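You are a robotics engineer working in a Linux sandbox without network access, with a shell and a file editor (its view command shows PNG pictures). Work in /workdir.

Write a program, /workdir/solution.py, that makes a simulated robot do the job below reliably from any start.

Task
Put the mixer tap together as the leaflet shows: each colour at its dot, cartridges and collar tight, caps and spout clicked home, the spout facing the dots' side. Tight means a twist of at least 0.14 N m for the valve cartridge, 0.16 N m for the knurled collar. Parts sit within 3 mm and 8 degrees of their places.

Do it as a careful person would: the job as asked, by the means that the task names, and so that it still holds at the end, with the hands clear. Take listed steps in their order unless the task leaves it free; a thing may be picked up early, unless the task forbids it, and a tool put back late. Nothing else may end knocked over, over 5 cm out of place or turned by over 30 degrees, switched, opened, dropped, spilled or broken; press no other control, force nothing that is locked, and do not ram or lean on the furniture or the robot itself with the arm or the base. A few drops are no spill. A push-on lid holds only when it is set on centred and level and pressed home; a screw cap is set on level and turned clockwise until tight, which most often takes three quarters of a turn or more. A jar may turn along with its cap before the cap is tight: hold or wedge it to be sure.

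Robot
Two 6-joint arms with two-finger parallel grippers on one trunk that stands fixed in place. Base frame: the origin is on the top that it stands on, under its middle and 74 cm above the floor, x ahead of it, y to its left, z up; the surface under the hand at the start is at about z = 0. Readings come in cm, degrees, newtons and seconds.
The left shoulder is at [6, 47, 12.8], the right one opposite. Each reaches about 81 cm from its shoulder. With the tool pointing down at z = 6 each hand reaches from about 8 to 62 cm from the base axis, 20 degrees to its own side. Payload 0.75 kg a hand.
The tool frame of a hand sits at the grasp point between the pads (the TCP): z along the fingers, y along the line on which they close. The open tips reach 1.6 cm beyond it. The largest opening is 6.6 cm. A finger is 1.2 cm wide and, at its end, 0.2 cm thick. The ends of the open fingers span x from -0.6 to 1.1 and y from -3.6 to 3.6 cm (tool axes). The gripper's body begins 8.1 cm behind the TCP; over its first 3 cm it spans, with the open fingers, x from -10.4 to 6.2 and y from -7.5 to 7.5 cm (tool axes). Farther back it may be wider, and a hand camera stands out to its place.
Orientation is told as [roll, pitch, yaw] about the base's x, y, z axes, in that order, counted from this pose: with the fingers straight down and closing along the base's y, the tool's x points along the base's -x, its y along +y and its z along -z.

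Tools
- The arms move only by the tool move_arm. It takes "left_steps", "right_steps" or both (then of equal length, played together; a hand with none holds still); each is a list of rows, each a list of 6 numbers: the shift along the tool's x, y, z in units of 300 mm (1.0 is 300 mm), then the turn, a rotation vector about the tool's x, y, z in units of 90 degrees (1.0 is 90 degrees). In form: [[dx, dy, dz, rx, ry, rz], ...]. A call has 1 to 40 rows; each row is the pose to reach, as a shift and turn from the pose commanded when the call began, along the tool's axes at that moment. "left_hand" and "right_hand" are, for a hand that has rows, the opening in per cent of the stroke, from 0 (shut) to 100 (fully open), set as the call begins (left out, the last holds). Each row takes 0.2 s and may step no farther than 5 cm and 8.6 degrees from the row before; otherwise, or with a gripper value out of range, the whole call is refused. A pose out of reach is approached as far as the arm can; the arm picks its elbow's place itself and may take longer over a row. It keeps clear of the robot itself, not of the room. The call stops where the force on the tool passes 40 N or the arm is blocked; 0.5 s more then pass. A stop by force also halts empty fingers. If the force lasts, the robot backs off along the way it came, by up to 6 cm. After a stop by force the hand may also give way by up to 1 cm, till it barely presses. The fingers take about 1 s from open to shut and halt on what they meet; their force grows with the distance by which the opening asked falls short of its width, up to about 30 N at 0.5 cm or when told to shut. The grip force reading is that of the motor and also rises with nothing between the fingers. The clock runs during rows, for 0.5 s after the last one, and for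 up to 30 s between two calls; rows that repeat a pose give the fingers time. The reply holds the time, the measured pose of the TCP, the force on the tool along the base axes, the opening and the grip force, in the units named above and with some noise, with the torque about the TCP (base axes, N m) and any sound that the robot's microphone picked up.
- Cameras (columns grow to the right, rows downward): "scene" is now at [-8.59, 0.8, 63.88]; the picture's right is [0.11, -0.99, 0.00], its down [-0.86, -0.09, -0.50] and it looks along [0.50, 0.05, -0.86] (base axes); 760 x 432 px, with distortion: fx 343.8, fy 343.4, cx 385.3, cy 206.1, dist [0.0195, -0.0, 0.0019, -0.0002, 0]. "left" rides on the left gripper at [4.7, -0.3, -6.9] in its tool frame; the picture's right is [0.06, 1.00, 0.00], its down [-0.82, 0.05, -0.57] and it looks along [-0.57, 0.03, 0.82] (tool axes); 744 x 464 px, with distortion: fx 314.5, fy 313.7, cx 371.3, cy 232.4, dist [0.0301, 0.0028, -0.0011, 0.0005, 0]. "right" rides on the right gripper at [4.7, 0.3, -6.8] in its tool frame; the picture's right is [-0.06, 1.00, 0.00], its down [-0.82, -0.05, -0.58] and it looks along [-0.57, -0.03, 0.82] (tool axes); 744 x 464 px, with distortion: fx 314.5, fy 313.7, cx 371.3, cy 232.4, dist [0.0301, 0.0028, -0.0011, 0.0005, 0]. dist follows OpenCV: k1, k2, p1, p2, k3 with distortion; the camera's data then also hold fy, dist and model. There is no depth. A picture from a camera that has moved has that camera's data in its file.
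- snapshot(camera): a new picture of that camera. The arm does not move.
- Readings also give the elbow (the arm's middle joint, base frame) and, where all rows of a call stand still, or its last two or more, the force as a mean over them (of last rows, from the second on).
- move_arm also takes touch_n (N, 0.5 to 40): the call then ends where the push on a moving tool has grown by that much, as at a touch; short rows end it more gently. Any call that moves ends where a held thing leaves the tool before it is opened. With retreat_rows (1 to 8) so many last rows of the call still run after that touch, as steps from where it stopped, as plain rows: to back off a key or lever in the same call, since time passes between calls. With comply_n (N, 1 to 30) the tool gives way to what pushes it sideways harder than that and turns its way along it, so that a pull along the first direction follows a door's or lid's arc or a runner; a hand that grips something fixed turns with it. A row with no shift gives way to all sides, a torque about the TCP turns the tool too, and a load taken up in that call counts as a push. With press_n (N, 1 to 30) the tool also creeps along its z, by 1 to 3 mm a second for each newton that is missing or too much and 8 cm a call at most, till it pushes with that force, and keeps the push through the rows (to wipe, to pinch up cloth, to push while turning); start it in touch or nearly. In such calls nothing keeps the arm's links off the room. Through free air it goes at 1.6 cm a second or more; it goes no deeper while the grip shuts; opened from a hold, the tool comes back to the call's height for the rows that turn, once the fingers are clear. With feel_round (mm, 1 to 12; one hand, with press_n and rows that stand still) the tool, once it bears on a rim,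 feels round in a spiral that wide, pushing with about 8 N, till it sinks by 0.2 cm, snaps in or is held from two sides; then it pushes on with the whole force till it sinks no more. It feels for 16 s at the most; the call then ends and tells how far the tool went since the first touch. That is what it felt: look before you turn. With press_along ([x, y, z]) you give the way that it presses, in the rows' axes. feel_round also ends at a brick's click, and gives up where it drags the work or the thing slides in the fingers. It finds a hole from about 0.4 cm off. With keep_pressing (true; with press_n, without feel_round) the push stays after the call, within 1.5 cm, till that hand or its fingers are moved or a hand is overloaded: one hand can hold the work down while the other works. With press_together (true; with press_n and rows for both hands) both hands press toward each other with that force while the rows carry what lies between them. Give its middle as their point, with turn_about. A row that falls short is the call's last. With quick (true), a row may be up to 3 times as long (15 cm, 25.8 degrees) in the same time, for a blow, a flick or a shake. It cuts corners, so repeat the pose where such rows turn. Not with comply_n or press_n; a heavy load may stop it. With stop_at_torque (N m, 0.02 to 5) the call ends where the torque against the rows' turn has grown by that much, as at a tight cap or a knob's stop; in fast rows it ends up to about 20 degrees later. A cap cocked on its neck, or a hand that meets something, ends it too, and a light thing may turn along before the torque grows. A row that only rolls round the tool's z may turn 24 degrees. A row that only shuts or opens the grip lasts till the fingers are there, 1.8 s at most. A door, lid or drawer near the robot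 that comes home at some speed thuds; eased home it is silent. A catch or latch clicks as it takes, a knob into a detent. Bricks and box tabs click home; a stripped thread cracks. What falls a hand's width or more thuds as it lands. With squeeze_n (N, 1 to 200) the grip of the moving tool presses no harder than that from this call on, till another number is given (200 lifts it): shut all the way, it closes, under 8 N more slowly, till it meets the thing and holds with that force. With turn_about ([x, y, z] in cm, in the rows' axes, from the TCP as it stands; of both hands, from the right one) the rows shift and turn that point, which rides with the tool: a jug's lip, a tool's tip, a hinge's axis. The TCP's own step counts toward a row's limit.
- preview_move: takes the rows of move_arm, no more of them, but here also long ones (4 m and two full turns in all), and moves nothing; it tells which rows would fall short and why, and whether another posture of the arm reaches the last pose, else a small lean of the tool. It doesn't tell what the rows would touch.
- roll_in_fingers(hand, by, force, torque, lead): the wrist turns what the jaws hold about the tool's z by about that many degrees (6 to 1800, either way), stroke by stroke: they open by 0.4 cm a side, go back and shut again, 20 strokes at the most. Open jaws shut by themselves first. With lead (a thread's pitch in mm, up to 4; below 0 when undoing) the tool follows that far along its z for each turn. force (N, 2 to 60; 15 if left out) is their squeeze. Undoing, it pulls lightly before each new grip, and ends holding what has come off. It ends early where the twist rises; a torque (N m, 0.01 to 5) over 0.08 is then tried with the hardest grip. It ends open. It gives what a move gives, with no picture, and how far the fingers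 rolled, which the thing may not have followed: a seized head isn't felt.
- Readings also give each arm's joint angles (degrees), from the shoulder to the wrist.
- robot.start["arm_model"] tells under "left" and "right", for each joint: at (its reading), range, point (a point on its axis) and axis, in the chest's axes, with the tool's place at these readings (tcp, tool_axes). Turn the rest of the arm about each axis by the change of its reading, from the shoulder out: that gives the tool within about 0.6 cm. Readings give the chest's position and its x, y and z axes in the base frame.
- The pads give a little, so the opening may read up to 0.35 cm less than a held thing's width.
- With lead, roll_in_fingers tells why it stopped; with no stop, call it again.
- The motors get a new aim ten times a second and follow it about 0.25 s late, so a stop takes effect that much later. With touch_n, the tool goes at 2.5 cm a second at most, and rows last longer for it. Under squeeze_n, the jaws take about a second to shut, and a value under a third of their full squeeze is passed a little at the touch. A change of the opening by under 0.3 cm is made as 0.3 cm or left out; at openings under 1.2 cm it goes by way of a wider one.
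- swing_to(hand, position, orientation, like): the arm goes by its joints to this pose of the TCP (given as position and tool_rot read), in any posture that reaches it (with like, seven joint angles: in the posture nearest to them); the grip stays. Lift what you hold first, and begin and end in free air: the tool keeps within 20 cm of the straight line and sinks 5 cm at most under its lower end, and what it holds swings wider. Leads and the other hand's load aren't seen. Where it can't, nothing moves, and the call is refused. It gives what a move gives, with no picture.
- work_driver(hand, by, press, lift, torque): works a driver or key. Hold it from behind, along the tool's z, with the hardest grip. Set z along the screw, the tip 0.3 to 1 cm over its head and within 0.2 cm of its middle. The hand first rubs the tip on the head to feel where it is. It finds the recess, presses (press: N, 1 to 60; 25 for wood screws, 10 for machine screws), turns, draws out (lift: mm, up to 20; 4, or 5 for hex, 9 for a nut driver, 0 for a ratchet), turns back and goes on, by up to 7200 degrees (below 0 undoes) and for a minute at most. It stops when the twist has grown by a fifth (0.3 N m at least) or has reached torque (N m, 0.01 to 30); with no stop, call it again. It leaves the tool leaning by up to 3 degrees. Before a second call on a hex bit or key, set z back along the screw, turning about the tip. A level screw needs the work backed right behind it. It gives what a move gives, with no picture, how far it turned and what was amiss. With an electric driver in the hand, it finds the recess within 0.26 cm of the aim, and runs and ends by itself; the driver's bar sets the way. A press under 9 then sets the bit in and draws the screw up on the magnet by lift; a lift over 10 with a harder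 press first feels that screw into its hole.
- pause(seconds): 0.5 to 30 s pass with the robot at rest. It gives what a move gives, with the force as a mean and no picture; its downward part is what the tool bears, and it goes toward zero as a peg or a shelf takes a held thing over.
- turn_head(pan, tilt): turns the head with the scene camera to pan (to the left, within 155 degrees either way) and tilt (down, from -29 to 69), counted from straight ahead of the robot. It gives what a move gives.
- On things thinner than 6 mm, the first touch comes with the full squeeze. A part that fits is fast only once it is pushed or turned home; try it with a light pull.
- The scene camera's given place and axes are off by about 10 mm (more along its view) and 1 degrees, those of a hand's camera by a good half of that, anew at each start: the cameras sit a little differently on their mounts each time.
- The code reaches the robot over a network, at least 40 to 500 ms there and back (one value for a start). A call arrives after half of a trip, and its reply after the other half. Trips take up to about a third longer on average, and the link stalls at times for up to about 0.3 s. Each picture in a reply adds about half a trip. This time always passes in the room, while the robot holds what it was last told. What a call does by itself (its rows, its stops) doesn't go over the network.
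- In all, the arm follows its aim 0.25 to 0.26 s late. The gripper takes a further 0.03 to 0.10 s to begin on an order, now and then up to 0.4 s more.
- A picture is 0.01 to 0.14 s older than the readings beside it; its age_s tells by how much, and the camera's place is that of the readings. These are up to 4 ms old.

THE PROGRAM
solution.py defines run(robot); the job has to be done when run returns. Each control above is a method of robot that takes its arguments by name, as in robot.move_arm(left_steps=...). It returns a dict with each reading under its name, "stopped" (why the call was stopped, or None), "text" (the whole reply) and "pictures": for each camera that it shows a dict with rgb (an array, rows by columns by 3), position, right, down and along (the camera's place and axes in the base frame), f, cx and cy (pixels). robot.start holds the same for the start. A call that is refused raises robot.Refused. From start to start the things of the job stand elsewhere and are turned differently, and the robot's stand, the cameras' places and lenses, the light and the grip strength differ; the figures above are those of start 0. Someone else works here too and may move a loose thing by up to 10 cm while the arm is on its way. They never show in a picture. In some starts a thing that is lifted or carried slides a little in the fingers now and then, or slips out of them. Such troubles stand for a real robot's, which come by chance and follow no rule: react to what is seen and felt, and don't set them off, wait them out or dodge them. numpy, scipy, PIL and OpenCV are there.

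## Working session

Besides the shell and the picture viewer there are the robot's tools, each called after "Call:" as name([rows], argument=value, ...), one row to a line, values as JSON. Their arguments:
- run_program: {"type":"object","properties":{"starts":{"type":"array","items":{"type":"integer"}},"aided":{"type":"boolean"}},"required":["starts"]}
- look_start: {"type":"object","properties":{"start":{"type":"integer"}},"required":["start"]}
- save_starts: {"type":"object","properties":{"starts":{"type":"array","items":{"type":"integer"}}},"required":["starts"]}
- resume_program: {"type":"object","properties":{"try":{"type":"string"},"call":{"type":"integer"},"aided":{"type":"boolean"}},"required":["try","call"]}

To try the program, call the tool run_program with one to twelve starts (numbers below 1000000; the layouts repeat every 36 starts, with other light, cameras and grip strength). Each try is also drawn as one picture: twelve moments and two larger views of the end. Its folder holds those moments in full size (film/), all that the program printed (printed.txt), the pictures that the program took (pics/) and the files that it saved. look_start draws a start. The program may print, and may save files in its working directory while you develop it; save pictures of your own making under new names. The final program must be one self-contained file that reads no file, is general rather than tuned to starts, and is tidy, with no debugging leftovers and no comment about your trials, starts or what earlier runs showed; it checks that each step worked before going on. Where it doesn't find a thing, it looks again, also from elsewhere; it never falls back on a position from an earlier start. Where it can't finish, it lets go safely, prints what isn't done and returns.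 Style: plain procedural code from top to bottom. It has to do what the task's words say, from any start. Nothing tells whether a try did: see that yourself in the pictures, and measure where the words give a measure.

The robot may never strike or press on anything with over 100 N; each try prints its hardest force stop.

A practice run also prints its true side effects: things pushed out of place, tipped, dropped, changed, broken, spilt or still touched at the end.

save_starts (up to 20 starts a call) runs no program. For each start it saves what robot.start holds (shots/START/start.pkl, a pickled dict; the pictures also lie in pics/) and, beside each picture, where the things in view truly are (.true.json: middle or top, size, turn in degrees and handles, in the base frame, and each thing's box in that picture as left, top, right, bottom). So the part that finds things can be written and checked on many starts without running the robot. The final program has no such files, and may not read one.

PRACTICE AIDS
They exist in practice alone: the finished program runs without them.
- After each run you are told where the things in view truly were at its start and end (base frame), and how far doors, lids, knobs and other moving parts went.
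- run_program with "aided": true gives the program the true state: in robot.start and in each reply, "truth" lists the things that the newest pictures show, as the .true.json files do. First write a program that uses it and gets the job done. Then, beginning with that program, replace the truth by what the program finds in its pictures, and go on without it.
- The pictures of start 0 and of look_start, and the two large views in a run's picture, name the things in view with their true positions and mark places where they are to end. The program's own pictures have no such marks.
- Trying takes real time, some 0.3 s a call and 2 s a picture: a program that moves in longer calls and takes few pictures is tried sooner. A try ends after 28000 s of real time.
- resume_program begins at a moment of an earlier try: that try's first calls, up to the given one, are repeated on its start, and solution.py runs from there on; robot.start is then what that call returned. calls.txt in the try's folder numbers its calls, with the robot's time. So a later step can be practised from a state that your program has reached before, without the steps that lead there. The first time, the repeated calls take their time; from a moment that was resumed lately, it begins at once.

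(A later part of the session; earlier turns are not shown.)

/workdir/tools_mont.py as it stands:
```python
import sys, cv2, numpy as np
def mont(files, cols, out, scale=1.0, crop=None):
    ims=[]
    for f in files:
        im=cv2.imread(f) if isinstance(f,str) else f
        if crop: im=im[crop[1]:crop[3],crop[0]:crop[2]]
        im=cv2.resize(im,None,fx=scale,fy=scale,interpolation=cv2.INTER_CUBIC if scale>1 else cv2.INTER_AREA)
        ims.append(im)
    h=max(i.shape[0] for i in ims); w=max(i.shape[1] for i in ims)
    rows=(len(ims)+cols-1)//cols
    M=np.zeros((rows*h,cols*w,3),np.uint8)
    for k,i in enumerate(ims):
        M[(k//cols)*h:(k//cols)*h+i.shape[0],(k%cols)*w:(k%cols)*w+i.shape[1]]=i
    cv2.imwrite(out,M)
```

```bash
cd /workdir; ls -R runs/003_start0; cat runs/003_start0/calls.txt; cut -c1-400 runs/003_start0/printed.txt | grep -v "^left_\|^chest\|^head" | head -120
```

```text
runs/003_start0:
calls.txt
film
film.png
pics
printed.txt
solution.py

runs/003_start0/film:
00_0s.png
01_0s.png
02_6s.png
03_6s.png
04_6s.png
05_13s.png
06_13s.png
07_13s.png
08_13s.png
09_13s.png
10_18s.png
11_18s.png

runs/003_start0/pics:
000_left.json
000_left.png
000_right.json
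000_right.png
000_scene.json
000_scene.png
009_scene.json
009_scene.png
1 2.1 s move_arm
2 4.6 s move_arm
3 6.2 s move_arm
4 8.6 s move_arm
5 10.7 s move_arm
6 13.0 s move_arm
7 13.3 s snapshot
8 15.3 s pause
9 15.7 s preview_move
10 17.3 s turn_head
<class 'dict'> ['Refused', '_answer', '_n', 'start']
truth [{'name': 'seat seal', 'centre': [18.2, 21.3, 0.4], 'size': [1.8, 1.8, 0.8], 'yaw': 157.0, 'tilt': 0, 'foot_top_z': [0.0, 0.8]}, {'name': 'base ring', 'centre': [32.9, 22.3, 0.4], 'size': [4.6, 4.6, 0.8], 'yaw': 90.0, 'tilt': 0, 'foot_top_z': [0.0, 0.8]}, {'name': 'valve shroud', 'centre': [44.1, -3.7, 1.7], 'size': [4.0, 4.0, 3.4], 'yaw': -103.0, 'tilt': 0, 'foot_top_z': [0.0, 3.4]}, {'name
GO left [30. 35. 28.] took 0.7671024799346924 []
time_s: 2.1
right_position: [34.26, -8.31, 23.99]
right_tool_rot: [-0.8, 0.5, 0.2]
right_ft_force: [-0.8, -0.2, 0.2]
right_mean force: [0.46, 0.26, 0.43]
right_wrist_torque: [-0.09, 0.1, 0.01]
right_gripper_width: 6.6
right_grip_force: 0.1
right_joint angles: [53.8, 27.6, 0.0, 48.3, 0.0, 105.1, 53.6]
right_elbow: [17.31, -31.5, 36.6]
left joints allow a turn about the tool's z of: [200.0, -140.0]
GO right [30.  0. 22.] took 0.8106894493103027 []
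time_s: 4.6
right_position: [29.87, -0.12, 22.57]
right_tool_rot: [0.5, -40.0, -0.3]
right_ft_force: [-0.2, -0.6, 1.6]
right_mean force: [-0.13, 0.81, 2.45]
right_wrist_torque: [-0.09, 0.12, -0.06]
right_gripper_width: 6.6
right_grip_force: 0.1
right_joint angles: [76.7, 24.9, 0.0, 64.4, -39.1, 81.7, 79.5]
right_elbow: [10.11, -29.41, 37.51]
right joints allow a turn about the tool's z of: [90.0, -250.0]
GO right [42. 10. 14.] took 0.5934200286865234 []
time_s: 6.2
right_position: [38.45, 7.03, 16.46]
right_tool_rot: [-0.1, -40.2, 0.2]
right_ft_force: [-2.4, -5.3, 0.2]
right_wrist_torque: [0.06, -0.11, 0.07]
right_gripper_width: 6.6
right_grip_force: 0.0
right_joint angles: [70.1, 58.1, 0.0, 16.1, -37.3, 89.8, 64.6]
right_elbow: [15.78, -20.11, 23.61]
right hand out of reach, approached as far as the arm can: row 4 (row 4: the arm is stretched; short by 1.5 cm and 0.0 degrees)
right joints allow a turn about the tool's z of: [110.0, -240.0]
GO right [42. -8. 14.] took 1.069761037826538 []
time_s: 8.6
right_position: [38.51, -10.89, 15.65]
right_tool_rot: [-0.8, -39.4, 0.4]
right_ft_force: [3.4, 7.1, 0.0]
right_mean force: [2.81, 5.89, -0.06]
right_wrist_torque: [-0.09, 0.09, -0.13]
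right_gripper_width: 6.6
right_grip_force: 0.0
right_joint angles: [61.4, 13.7, 0.0, 94.6, -41.3, 58.4, 79.4]
right_elbow: [12.21, -35.67, 40.5]
right joints allow a turn about the tool's z of: [90.0, -250.0]
GO right [44. 10. 24.] took 0.726313591003418 []
time_s: 10.7
right_position: [40.04, 3.01, 24.2]
right_tool_rot: [0.1, -40.0, -0.1]
right_ft_force: [-1.6, -6.5, -1.3]
right_wrist_torque: [0.07, -0.09, 0.08]
right_gripper_width: 6.6
right_grip_force: 0.1
right_joint angles: [67.0, 49.7, 0.0, 17.1, -36.4, 94.1, 58.1]
right_elbow: [16.39, -22.4, 27.69]
right hand out of reach, approached as far as the arm can: row 5 (row 5: the arm is stretched; short by 1.1 cm and 0.0 degrees)
right joints allow a turn about the tool's z of: [120.0, -230.0]
GO right [44. -8. 24.] took 0.8000988960266113 []
time_s: 13.0
right_position: [40.17, -14.83, 23.62]
right_tool_rot: [-0.4, -39.6, 0.1]
right_ft_force: [3.8, 5.4, 0.9]
right_mean force: [3.43, 5.8, 1.13]
right_wrist_torque: [-0.13, -0.01, -0.07]
right_gripper_width: 6.6
right_grip_force: 0.0
right_joint angles: [56.4, 5.7, 0.0, 90.1, -36.2, 64.9, 66.5]
right_elbow: [10.9, -39.6, 42.11]
right joints allow a turn about the tool's z of: [100.0, -240.0]
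0.7994949817657471 dict_keys(['stopped', 'text', 'taken', 'truth', 'pictures']) taken
time_s: 15.3
right_position: [40.15, -14.85, 23.62]
right_tool_rot: [-0.4, -39.6, 0.1]
right_ft_force: [4.5, 5.2, -0.1]
right_mean force: [3.48, 5.68, 0.89]
right_wrist_torque: [-0.08, -0.01, -0.05]
right_gripper_width: 6.6
right_grip_force: 0.0
right_joint angles: [56.4, 5.7, 0.0, 90.2, -36.2, 64.9, 66.5]
right_elbow: [10.9, -39.6, 42.11]
{'stopped': None, 'text': 'right hand would fall short: row 2 (row 2: joint 2 at its end (1 is at the shoulder); short by 17.3 cm and 0.0 degrees; no clear posture reaches the last pose from here)', 'right hand would fall short': 'row 2 (row 2: joint 2 at its end (1 is at the shoulder); short by 17.3 cm and 0.0 degrees; no clear posture reaches the last pose from here)', 'truth': [{'name': 'seat s
time_s: 17.3
right_position: [40.14, -14.87, 23.63]
right_tool_rot: [-0.4, -39.6, 0.1]
right_ft_force: [3.1, 5.2, 0.6]
right_wrist_torque: [-0.1, -0.04, -0.06]
right_gripper_width: 6.6
right_grip_force: 0.1
right_joint angles: [56.4, 5.6, 0.0, 90.2, -36.1, 64.9, 66.5]
right_elbow: [10.9, -39.6, 42.11]
```

View /workdir/runs/003_start0/film.png

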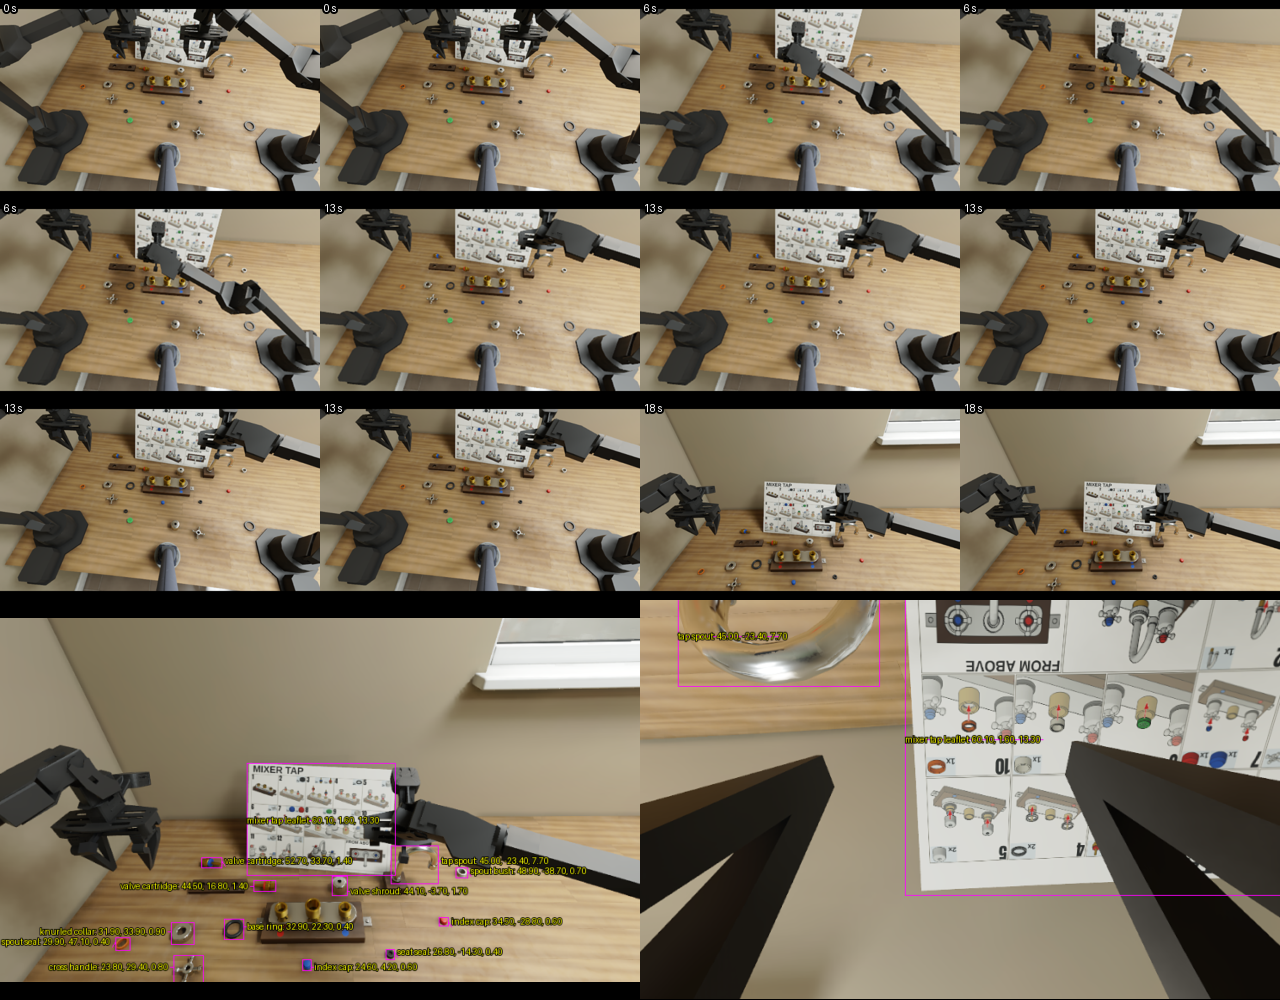

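```bash
cd /workdir; cat > solution.py <<'E'
import time, pickle
import numpy as np, cv2
from scipy.spatial.transform import Rotation as Rot
R0=np.diag([-1.,1,-1])
def rpy(r): return Rot.from_euler('xyz',r,degrees=True).as_matrix()@R0
def run(robot):
    st=robot.start
    cmd={h:[np.array(st[h+'_position'],float),rpy(st[h+'_tool_rot'])] for h in ('left','right')}
    def go(h,p,R,hold=2,**kw):
        p0,Rc=cmd[h]; p=np.array(p,float)
        d=Rc.T@(p-p0); rv=Rot.from_matrix(Rc.T@R).as_rotvec(degrees=True)
        n=int(max(1,np.ceil(np.linalg.norm(d)/4),np.ceil(np.linalg.norm(rv)/8)))
        rows=[list(d*k/n/30)+list(rv*k/n/90) for k in range(1,n+1)]
        rows+= [rows[-1]]*hold
        t=time.time()
        r=robot.move_arm(**{h+'_steps':rows},**kw)
        cmd[h]=[p,R]
        if 'out of reach' in r['text']: cmd[h]=[np.array(r[h+'_position']),rpy(r[h+'_tool_rot'])]; print('REACH')
        print('GO',h,p,r[h+'_position'],r[h+'_tool_rot'],r['stopped'])
        return r
    def snap(c):
        t=time.time(); r=robot.snapshot(camera=c); print(time.time()-t,[ (x['name'],x['centre'],x['size'],x['yaw'],x['tilt']) for x in r['truth'] if x['name'].startswith(('tap','mixer'))], set(x['name'] for x in r['truth']))
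    go('right',[30,-35,28],rpy([0,0,0]))
    for p,o in [([48,16,12],[0,-40,0]),([47,6,12],[0,-40,0]),([56,15,24],[0,-55,0]),([54,6,24],[0,-55,0]),([45,15,14],[0,-30,0]),([35,12,9],[0,0,0]),([35,3,9],[0,20,0]),([30,3,9],[0,-20,0]),([42,30,6],[0,0,0]),([30,35,28],[0,0,0])]:
        r=go('left',p,rpy(o)); snap('left')
    for p,o in [([48,-10,20],[0,-40,0]),([47,-8,12],[0,-40,0]),([54,-8,24],[0,-55,0]),([35,-23,22],[0,0,0]),([35,-23,8],[0,-40,0])]:
        r=go('right',p,rpy(o)); snap('right')
E
```

```text
(no output)
```

Call:
run_program(starts=[0], aided=true)

```text
start 0: the program ran to its end; ended at 44 s after 31 calls; force stops 1, the hardest at 46 N; side effects: none; picture: runs/004_start0/film.png
truly, at the start (base frame, cm): seat seal middle [18.2, 21.3, 0.4], turned 157.0 degrees; base ring middle [32.9, 22.3, 0.4], turned 90.0 degrees; valve shroud middle [44.1, -3.7, 1.7], turned -103.0 degrees; cross handle middle [23.8, 29.4, 0.8], turned 92.0 degrees; seat seal middle [26.8, -14.3, 0.4], turned -156.0 degrees; base ring middle [16.7, -35.6, 0.4], turned -61.0 degrees; valve shroud middle [13.2, -2.5, 1.7], turned 75.0 degrees; cross handle middle [11.0, -12.7, 0.8], turned 168.0 degrees; flow strainer middle [13.9, 18.3, 0.4], turned -99.0 degrees; spout bush middle [48.9, -38.7, 0.7], turned -160.0 degrees; spout seal middle [29.9, 47.1, 0.4], turned -31.0 degrees; valve cartridge middle [44.5, 16.8, 1.4], turned 87.0 degrees; index cap middle [34.5, -28.8, 0.6], turned -41.0 degrees; valve cartridge middle [52.7, 33.7, 1.4], turned -101.0 degrees; index cap middle [24.6, 4.2, 0.6], turned -70.0 degrees; knurled collar middle [31.9, 33.9, 0.9], turned -108.0 degrees
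truly, at the end (base frame, cm): seat seal middle [18.2, 21.3, 0.4], turned 157.0 degrees; base ring middle [32.9, 22.3, 0.4], turned 90.0 degrees; valve shroud middle [44.1, -3.7, 1.7], turned -103.0 degrees; cross handle middle [23.8, 29.4, 0.8], turned 92.0 degrees; seat seal middle [26.8, -14.3, 0.4], turned -156.0 degrees; base ring middle [16.7, -35.6, 0.4], turned -61.0 degrees; valve shroud middle [13.2, -2.5, 1.7], turned 75.0 degrees; cross handle middle [11.0, -12.7, 0.8], turned 168.0 degrees; flow strainer middle [13.9, 18.3, 0.4], turned -99.0 degrees; spout bush middle [48.9, -38.7, 0.7], turned -160.0 degrees; spout seal middle [29.9, 47.1, 0.4], turned -31.0 degrees; valve cartridge middle [44.5, 16.8, 1.4], turned 87.0 degrees; index cap middle [34.5, -28.8, 0.6], turned -41.0 degrees; valve cartridge middle [52.7, 33.7, 1.4], turned -101.0 degrees; index cap middle [24.6, 4.2, 0.6], turned -70.0 degrees; knurled collar middle [31.9, 33.9, 0.9], turned -108.0 degrees
e', 'spout bush', 'valve shroud', 'spout seal', 'index cap', 'base ring', 'knurled collar', 'valve cartridge', 'seat seal', 'flow strainer'}
GO left [35.  3.  9.] [35.37, 3.09, 9.09] [0.1, 19.6, 0.0] None
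0.7929434776306152 [] {'cross handle', 'spout bush', 'valve shroud', 'spout seal', 'index cap', 'base ring', 'knurled collar', 'valve cartridge', 'seat seal', 'flow strainer'}
GO left [30.  3.  9.] [30.0, 2.97, 8.14] [1.3, -19.7, -0.4] None
0.7501797676086426 [] {'cross handle', 'spout bush', 'valve shroud', 'spout seal', 'index cap', 'base ring', 'knurled collar', 'valve cartridge', 'seat seal', 'flow strainer'}
GO left [42. 30.  6.] [34.09, 12.39, 7.15] [-2.9, -10.8, -2.0] stopped in row 6 (left hand): the force on the tool passed its limit at 46 N (the readings are from after the stop); the commanded pose is now the measured one
0.7286159992218018 [] {'cross handle', 'spout bush', 'valve shroud', 'spout seal', 'index cap', 'base ring', 'knurled collar', 'valve cartridge', 'seat seal', 'flow strainer'}
GO left [30. 35. 28.] [18.56, 18.99, 25.65] [-1.9, -10.9, -2.3] None
0.7808780670166016 [] {'cross handle', 'spout bush', 'valve shroud', 'spout seal', 'index cap', 'base ring', 'knurled collar', 'valve cartridge', 'seat seal', 'flow strainer'}
GO right [ 48. -10.  20.] [48.04, -10.12, 19.88] [-0.1, -39.4, 0.0] None
0.8714756965637207 [] {'cross handle', 'spout bush', 'valve shroud', 'spout seal', 'index cap', 'base ring', 'knurled collar', 'valve cartridge', 'seat seal', 'flow strainer'}
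GO right [47. -8. 12.] [47.23, -8.01, 12.32] [0.5, -39.9, -0.5] None
0.6848983764648438 [] {'cross handle', 'spout bush', 'valve shroud', 'spout seal', 'index cap', 'base ring', 'knurled collar', 'valve cartridge', 'seat seal', 'flow strainer'}
GO right [54. -8. 24.] [54.03, -7.97, 23.69] [0.2, -54.2, -0.1] None
0.6719186305999756 [] {'cross handle', 'spout bush', 'valve shroud', 'spout seal', 'index cap', 'base ring', 'knurled collar', 'valve cartridge', 'seat seal', 'flow strainer'}
GO right [ 35. -23.  22.] [35.4, -22.67, 21.64] [-0.3, 0.4, -0.2] None
0.7151169776916504 [] {'cross handle', 'spout bush', 'valve shroud', 'spout seal', 'index cap', 'base ring', 'knurled collar', 'valve cartridge', 'seat seal', 'flow strainer'}
GO right [ 35. -23.   8.] [35.31, -22.86, 8.37] [0.9, -40.2, -0.9] None
0.8915750980377197 [] {'cross handle', 'spout bush', 'valve shroud', 'spout seal', 'index cap', 'base ring', 'knurled collar', 'valve cartridge', 'seat seal', 'flow strainer'}
```

```bash
cd /workdir; ls runs/004_start0/pics/*.png; python3 -c "
from tools_mont import *
import glob
f=sorted(glob.glob('runs/004_start0/pics/*.png'))[3:]
ims=[cv2.rotate(cv2.imread(x),cv2.ROTATE_180) for x in f]
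mont(ims[:4],2,'tmp/m.png',1.3)
mont(ims[10:14],2,'tmp/m2.png',1.3)
mont(ims[4:9]+ims[14:15],2,'tmp/m3.png',1.2)
"
```

```text
runs/004_start0/pics/000_left.png
runs/004_start0/pics/000_right.png
runs/004_start0/pics/000_scene.png
runs/004_start0/pics/003_left.png
runs/004_start0/pics/006_left.png
runs/004_start0/pics/008_left.png
runs/004_start0/pics/011_left.png
runs/004_start0/pics/013_left.png
runs/004_start0/pics/016_left.png
runs/004_start0/pics/018_left.png
runs/004_start0/pics/021_left.png
runs/004_start0/pics/023_left.png
runs/004_start0/pics/026_left.png
runs/004_start0/pics/029_right.png
runs/004_start0/pics/031_right.png
runs/004_start0/pics/033_right.png
runs/004_start0/pics/036_right.png
runs/004_start0/pics/039_right.png
```

View /workdir/tmp/m.png

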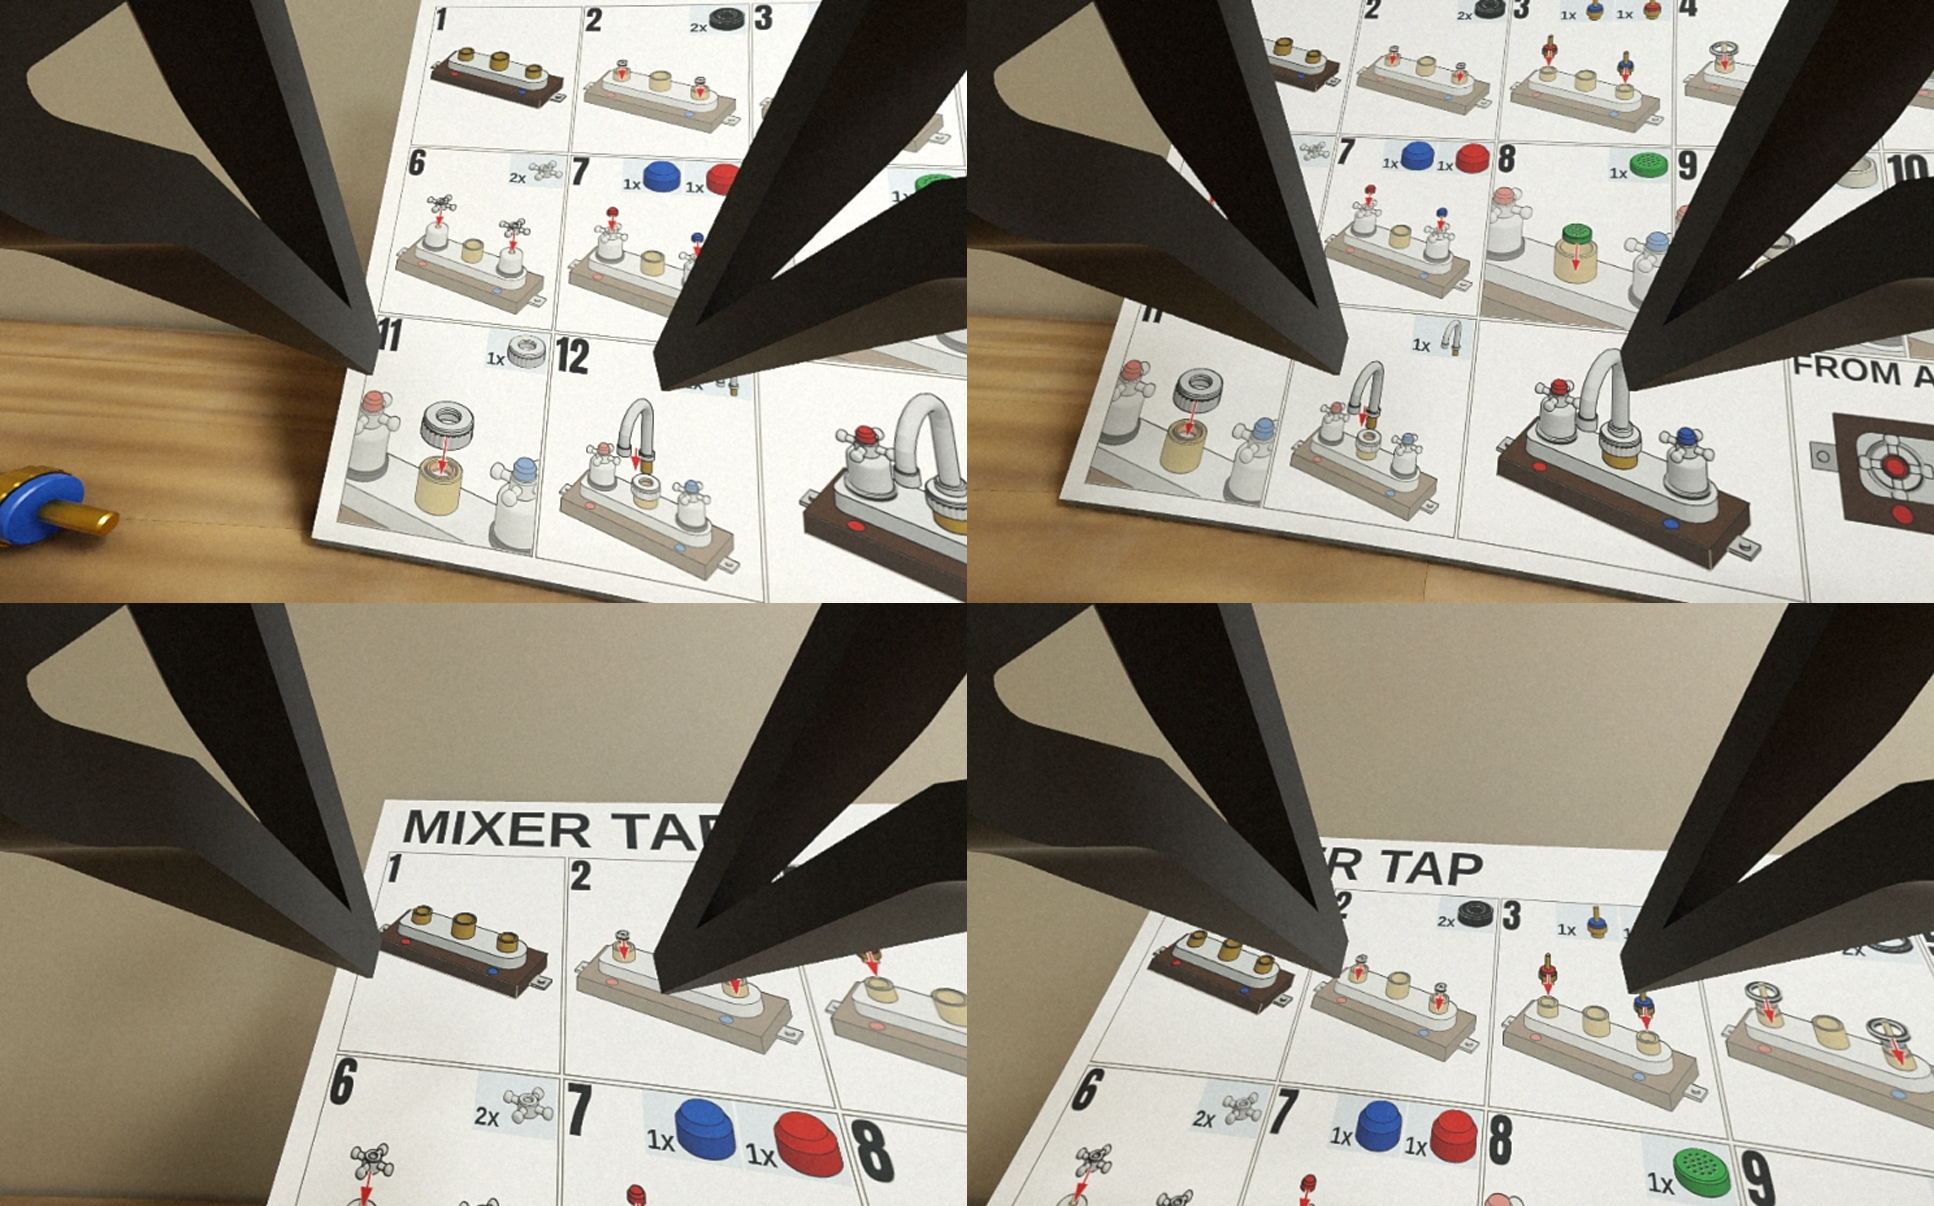

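View /workdir/tmp/m2.png

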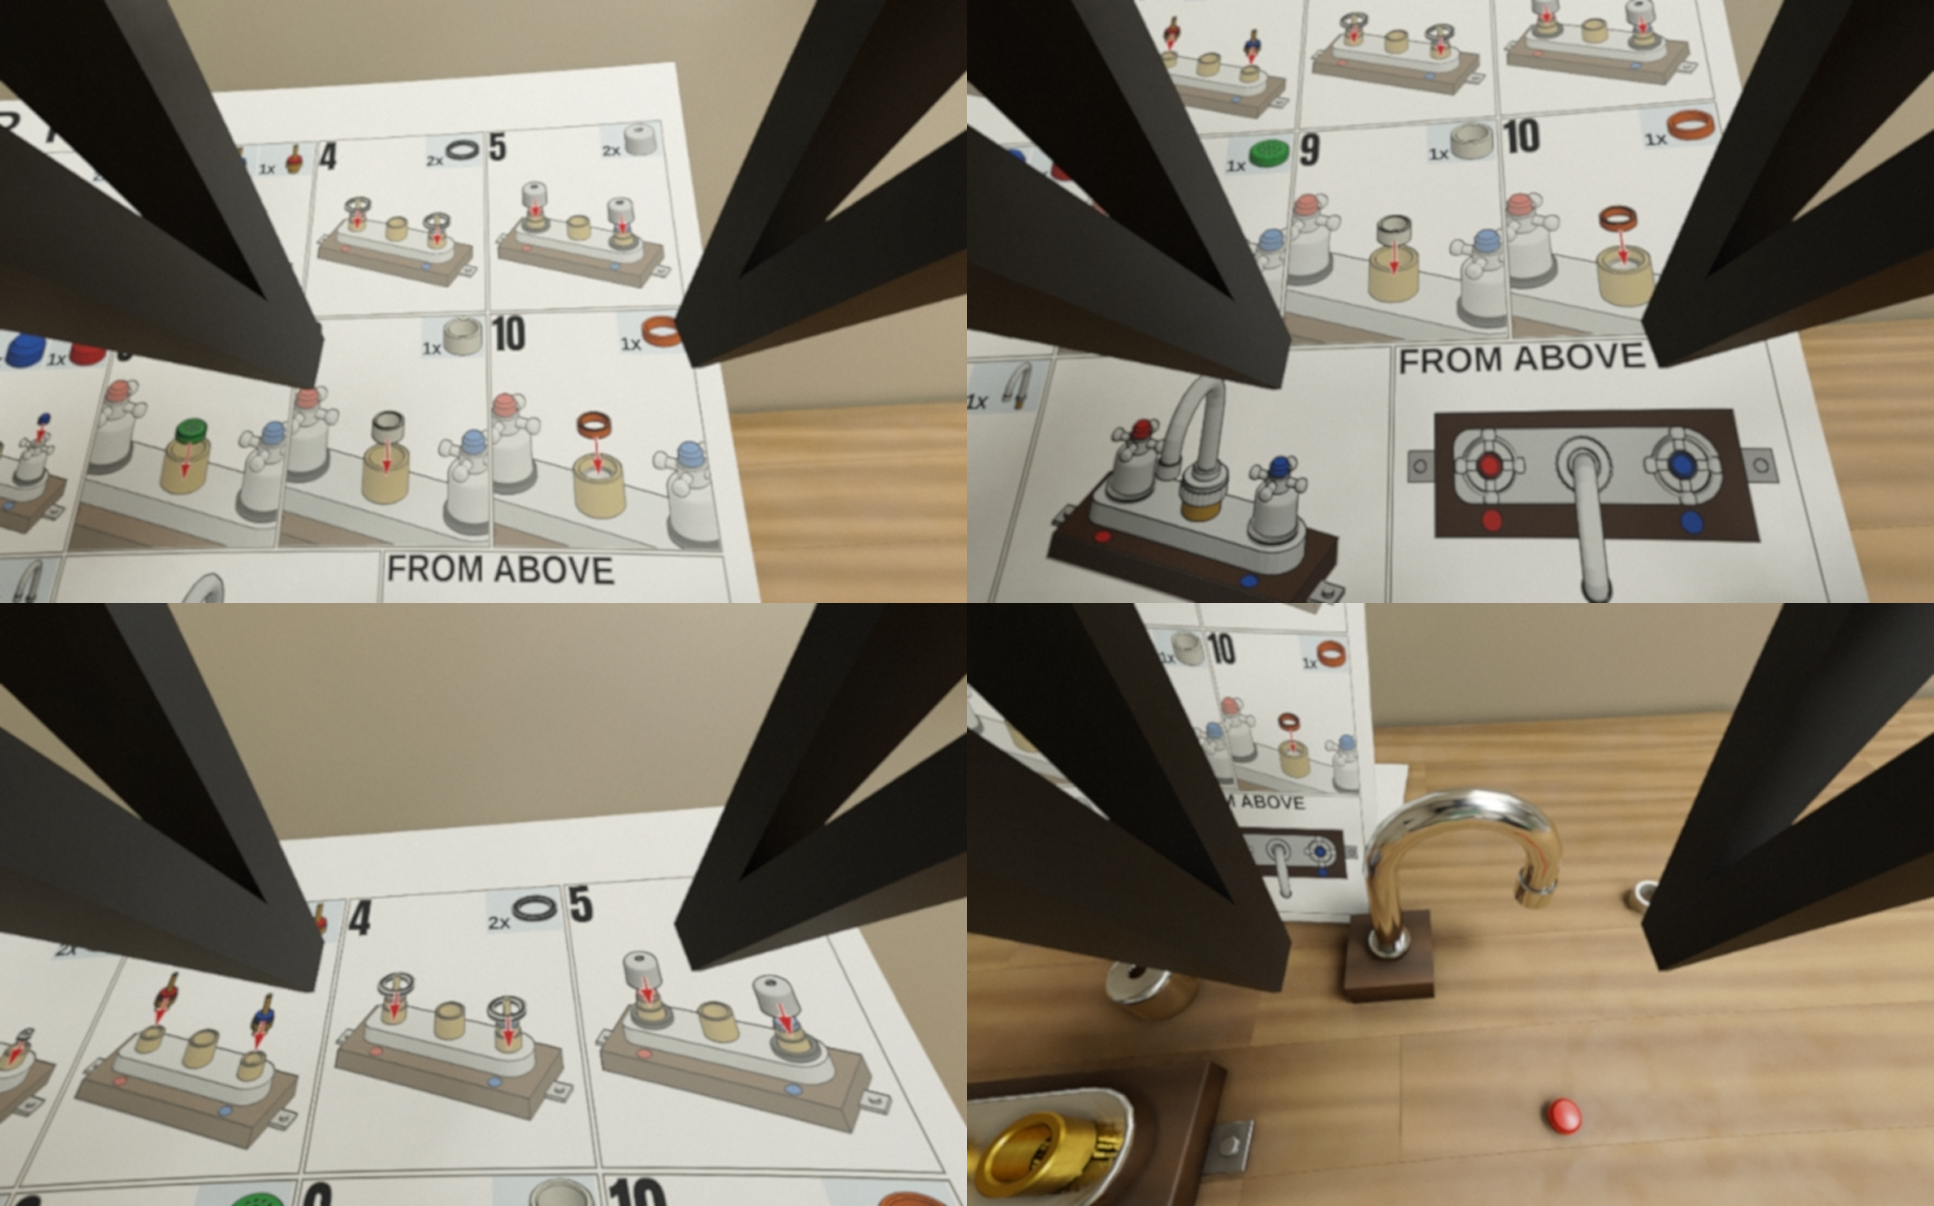

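View /workdir/tmp/m3.png

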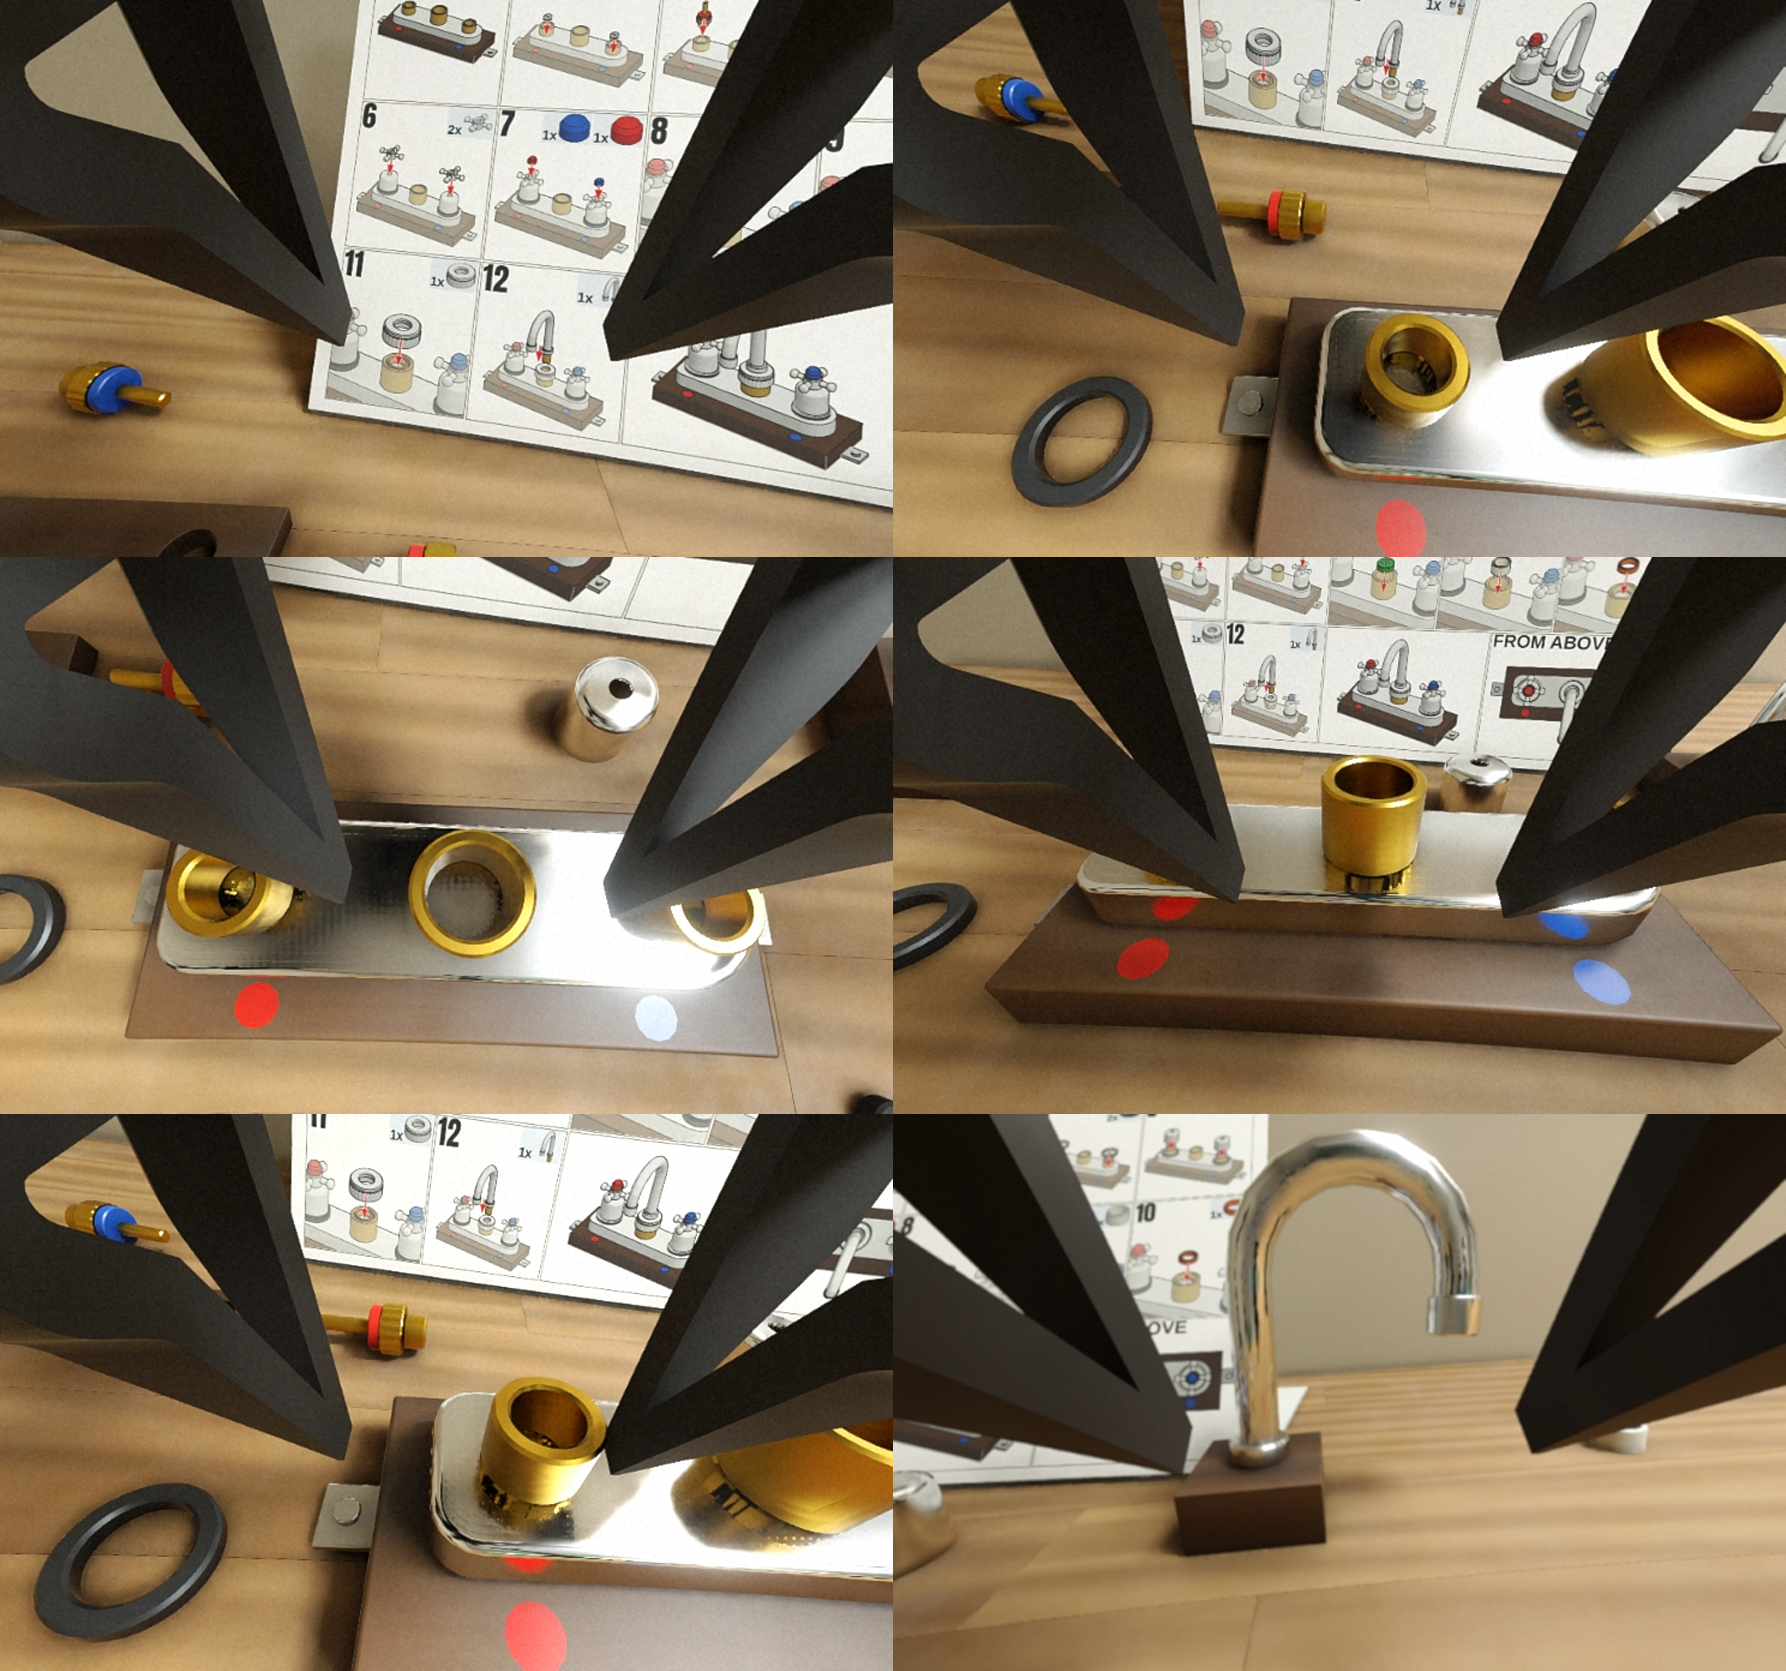

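```bash
cd /workdir
mkdir -p exp; cat > exp/lib.py <<'E'
import time, pickle
import numpy as np, cv2
from scipy.spatial.transform import Rotation as Rot
R0=np.diag([-1.,1,-1])
def rpy(r): return Rot.from_euler('xyz',r,degrees=True).as_matrix()@R0
def Rz(a): return Rot.from_euler('z',a,degrees=True).as_matrix()
def Ry(a): return Rot.from_euler('y',a,degrees=True).as_matrix()
def tool(yaw,pitch=0): return Rz(yaw)@Ry(pitch)@R0
G={}
LOG=[]
def init(robot):
    st=robot.start; G['robot']=robot
    G['cmd']={h:[np.array(st[h+'_position'],float),rpy(st[h+'_tool_rot'])] for h in ('left','right')}
    G['rd']={k:v for k,v in st.items() if k not in('pictures','text')}
def note(r):
    G['rd'].update({k:v for k,v in r.items() if k not in('pictures','text')})
def pose(h): return np.array(G['rd'][h+'_position']),rpy(G['rd'][h+'_tool_rot'])
def rows_to(h,poses):
    p0,Rc=G['cmd'][h]
    return [list(Rc.T@(p-p0)/30)+list(Rot.from_matrix(Rc.T@R).as_rotvec(degrees=True)/90) for p,R in poses]
def play(h,poses,**kw):
    r=G['robot'].move_arm(**{h+'_steps':rows_to(h,poses)},**kw); note(r)
    G['cmd'][h]=[np.array(poses[-1][0],float),poses[-1][1]]
    if 'out of reach' in r['text'] or r['stopped']:
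        G['cmd'][h]=list(pose(h)); print('RESYNC',[l for l in r['text'].split('\n') if 'reach' in l or 'stop' in l])
    return r
def line(a,b,step=4,turn=8):
    d=np.array(b[0],float)-a[0]; rv=Rot.from_matrix(a[1].T@b[1]).as_rotvec(degrees=True)
    n=int(max(1,np.ceil(np.linalg.norm(d)/step),np.ceil(np.linalg.norm(rv)/turn)))
    return [(a[0]+d*k/n,a[1]@Rot.from_rotvec(rv*k/n,degrees=True).as_matrix()) for k in range(1,n+1)]
def go(h,p,R=None,hold=2,step=4,**kw):
    if R is None: R=G['cmd'][h][1]
    ps=line(G['cmd'][h],(p,R),step); ps+=[ps[-1]]*hold
    for i in range(0,len(ps),40): r=play(h,ps[i:i+40],**kw)
    return r
def snap(c,tag=None):
    r=G['robot'].snapshot(camera=c)
    LOG.append(dict(cam=c,tag=tag,pic=r['pictures'][c],rd=dict(G['rd']),truth=r.get('truth'),cmd={h:list(v) for h,v in G['cmd'].items()}))
    return r
def save(): pickle.dump(dict(log=LOG,start={k:v for k,v in G['robot'].start.items()}),open('log.pkl','wb'))
E
cat > exp/e3.py <<'E'
def run(robot):
    init(robot)
    h='left'
    go('right',[20,-35,28],tool(0))
    c=np.array([35,11,13.]); R=tool(-40)
    go(h,c,R)
    def rep(t):
        p,Rm=pose(h); print(t,'cmd',np.round(G['cmd'][h][0]-c,2),'err',np.round(p-G['cmd'][h][0],2),np.round(Rot.from_matrix(Rm@G['cmd'][h][1].T).as_rotvec(degrees=True),2),G['rd'][h+'_ft_force'],G['rd'][h+'_joint angles'])
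    rep('arrive')
    rad=np.array([29,-36,0])/46.2; tan=np.array([36,29,0])/46.2
    for name,ax in (('rad',rad),('tan',tan),('z',np.array([0,0,1.]))):
        for s in [.1,.2,.3,.5,1,.9,.8,.7,.5,.2,0,-1,0]:
            go(h,c+ax*s,hold=0); rep(name)
    for amp in (0.5,1.0):
      for k in range(3):
        go(h,c+np.random.randn(3)*[3,3,1]+[0,0,3])
        ps=line(G['cmd'][h],(c,R))
        for i,a in enumerate(np.linspace(amp,0,10)):
            s=(-1)**i*a
            ps.append((c+s*(tan+rad*.6+[0,0,.6]),R@Rot.from_rotvec(np.array([1,1,1])*s*1.5,degrees=True).as_matrix()))
        play(h,ps); rep('dither%.1f'%amp)
    robot.pause(seconds=3); note(robot.pause(seconds=.5)); rep('later')
    for w in (100,80,60,40,20,0,100):
        go(h,c,left_hand=w,hold=6); snap(h,'w%d'%w); print(w,G['rd']['left_gripper_width'],G['rd']['left_grip_force'])
    T=robot.start['truth']
    for i in (0,1,3,8,10,11,13,14,15):
        t=T[i]; p=np.array(t['centre'])
        az=np.degrees(np.arctan2(p[1]-47,p[0]-6))
        if i==13: az=40
        if i==11: az=-60
        if i==14: az=0
        cur=G['cmd'][h][0]
        go(h,[cur[0],cur[1],14],hold=0)
        go(h,[p[0],p[1],14],tool(az))
        go(h,[p[0],p[1],6.5],tool(az)); snap(h,t['name'])
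        go(h,[p[0],p[1],4.6],tool(az,20)); snap(h,t['name'])
    go(h,G['cmd'][h][0]+[0,0,15]); go(h,[25,35,25],tool(0))
    h='right'
    for i in (6,7,9,12):
        t=T[i]; p=np.array(t['centre'])
        az=np.degrees(np.arctan2(p[1]+47,p[0]-6))
        if i==9: az=-30
        if i==12: az=-60
        cur=G['cmd'][h][0]
        go(h,[cur[0],cur[1],20],hold=0)
        go(h,[p[0],p[1],20],tool(az))
        go(h,[p[0],p[1],7],tool(az)); snap(h,t['name'])
        go(h,[p[0],p[1],5.6],tool(az,15)); snap(h,t['name'])
    save()
E
cat exp/lib.py exp/e3.py > solution.py
```

```text
(no output)
```

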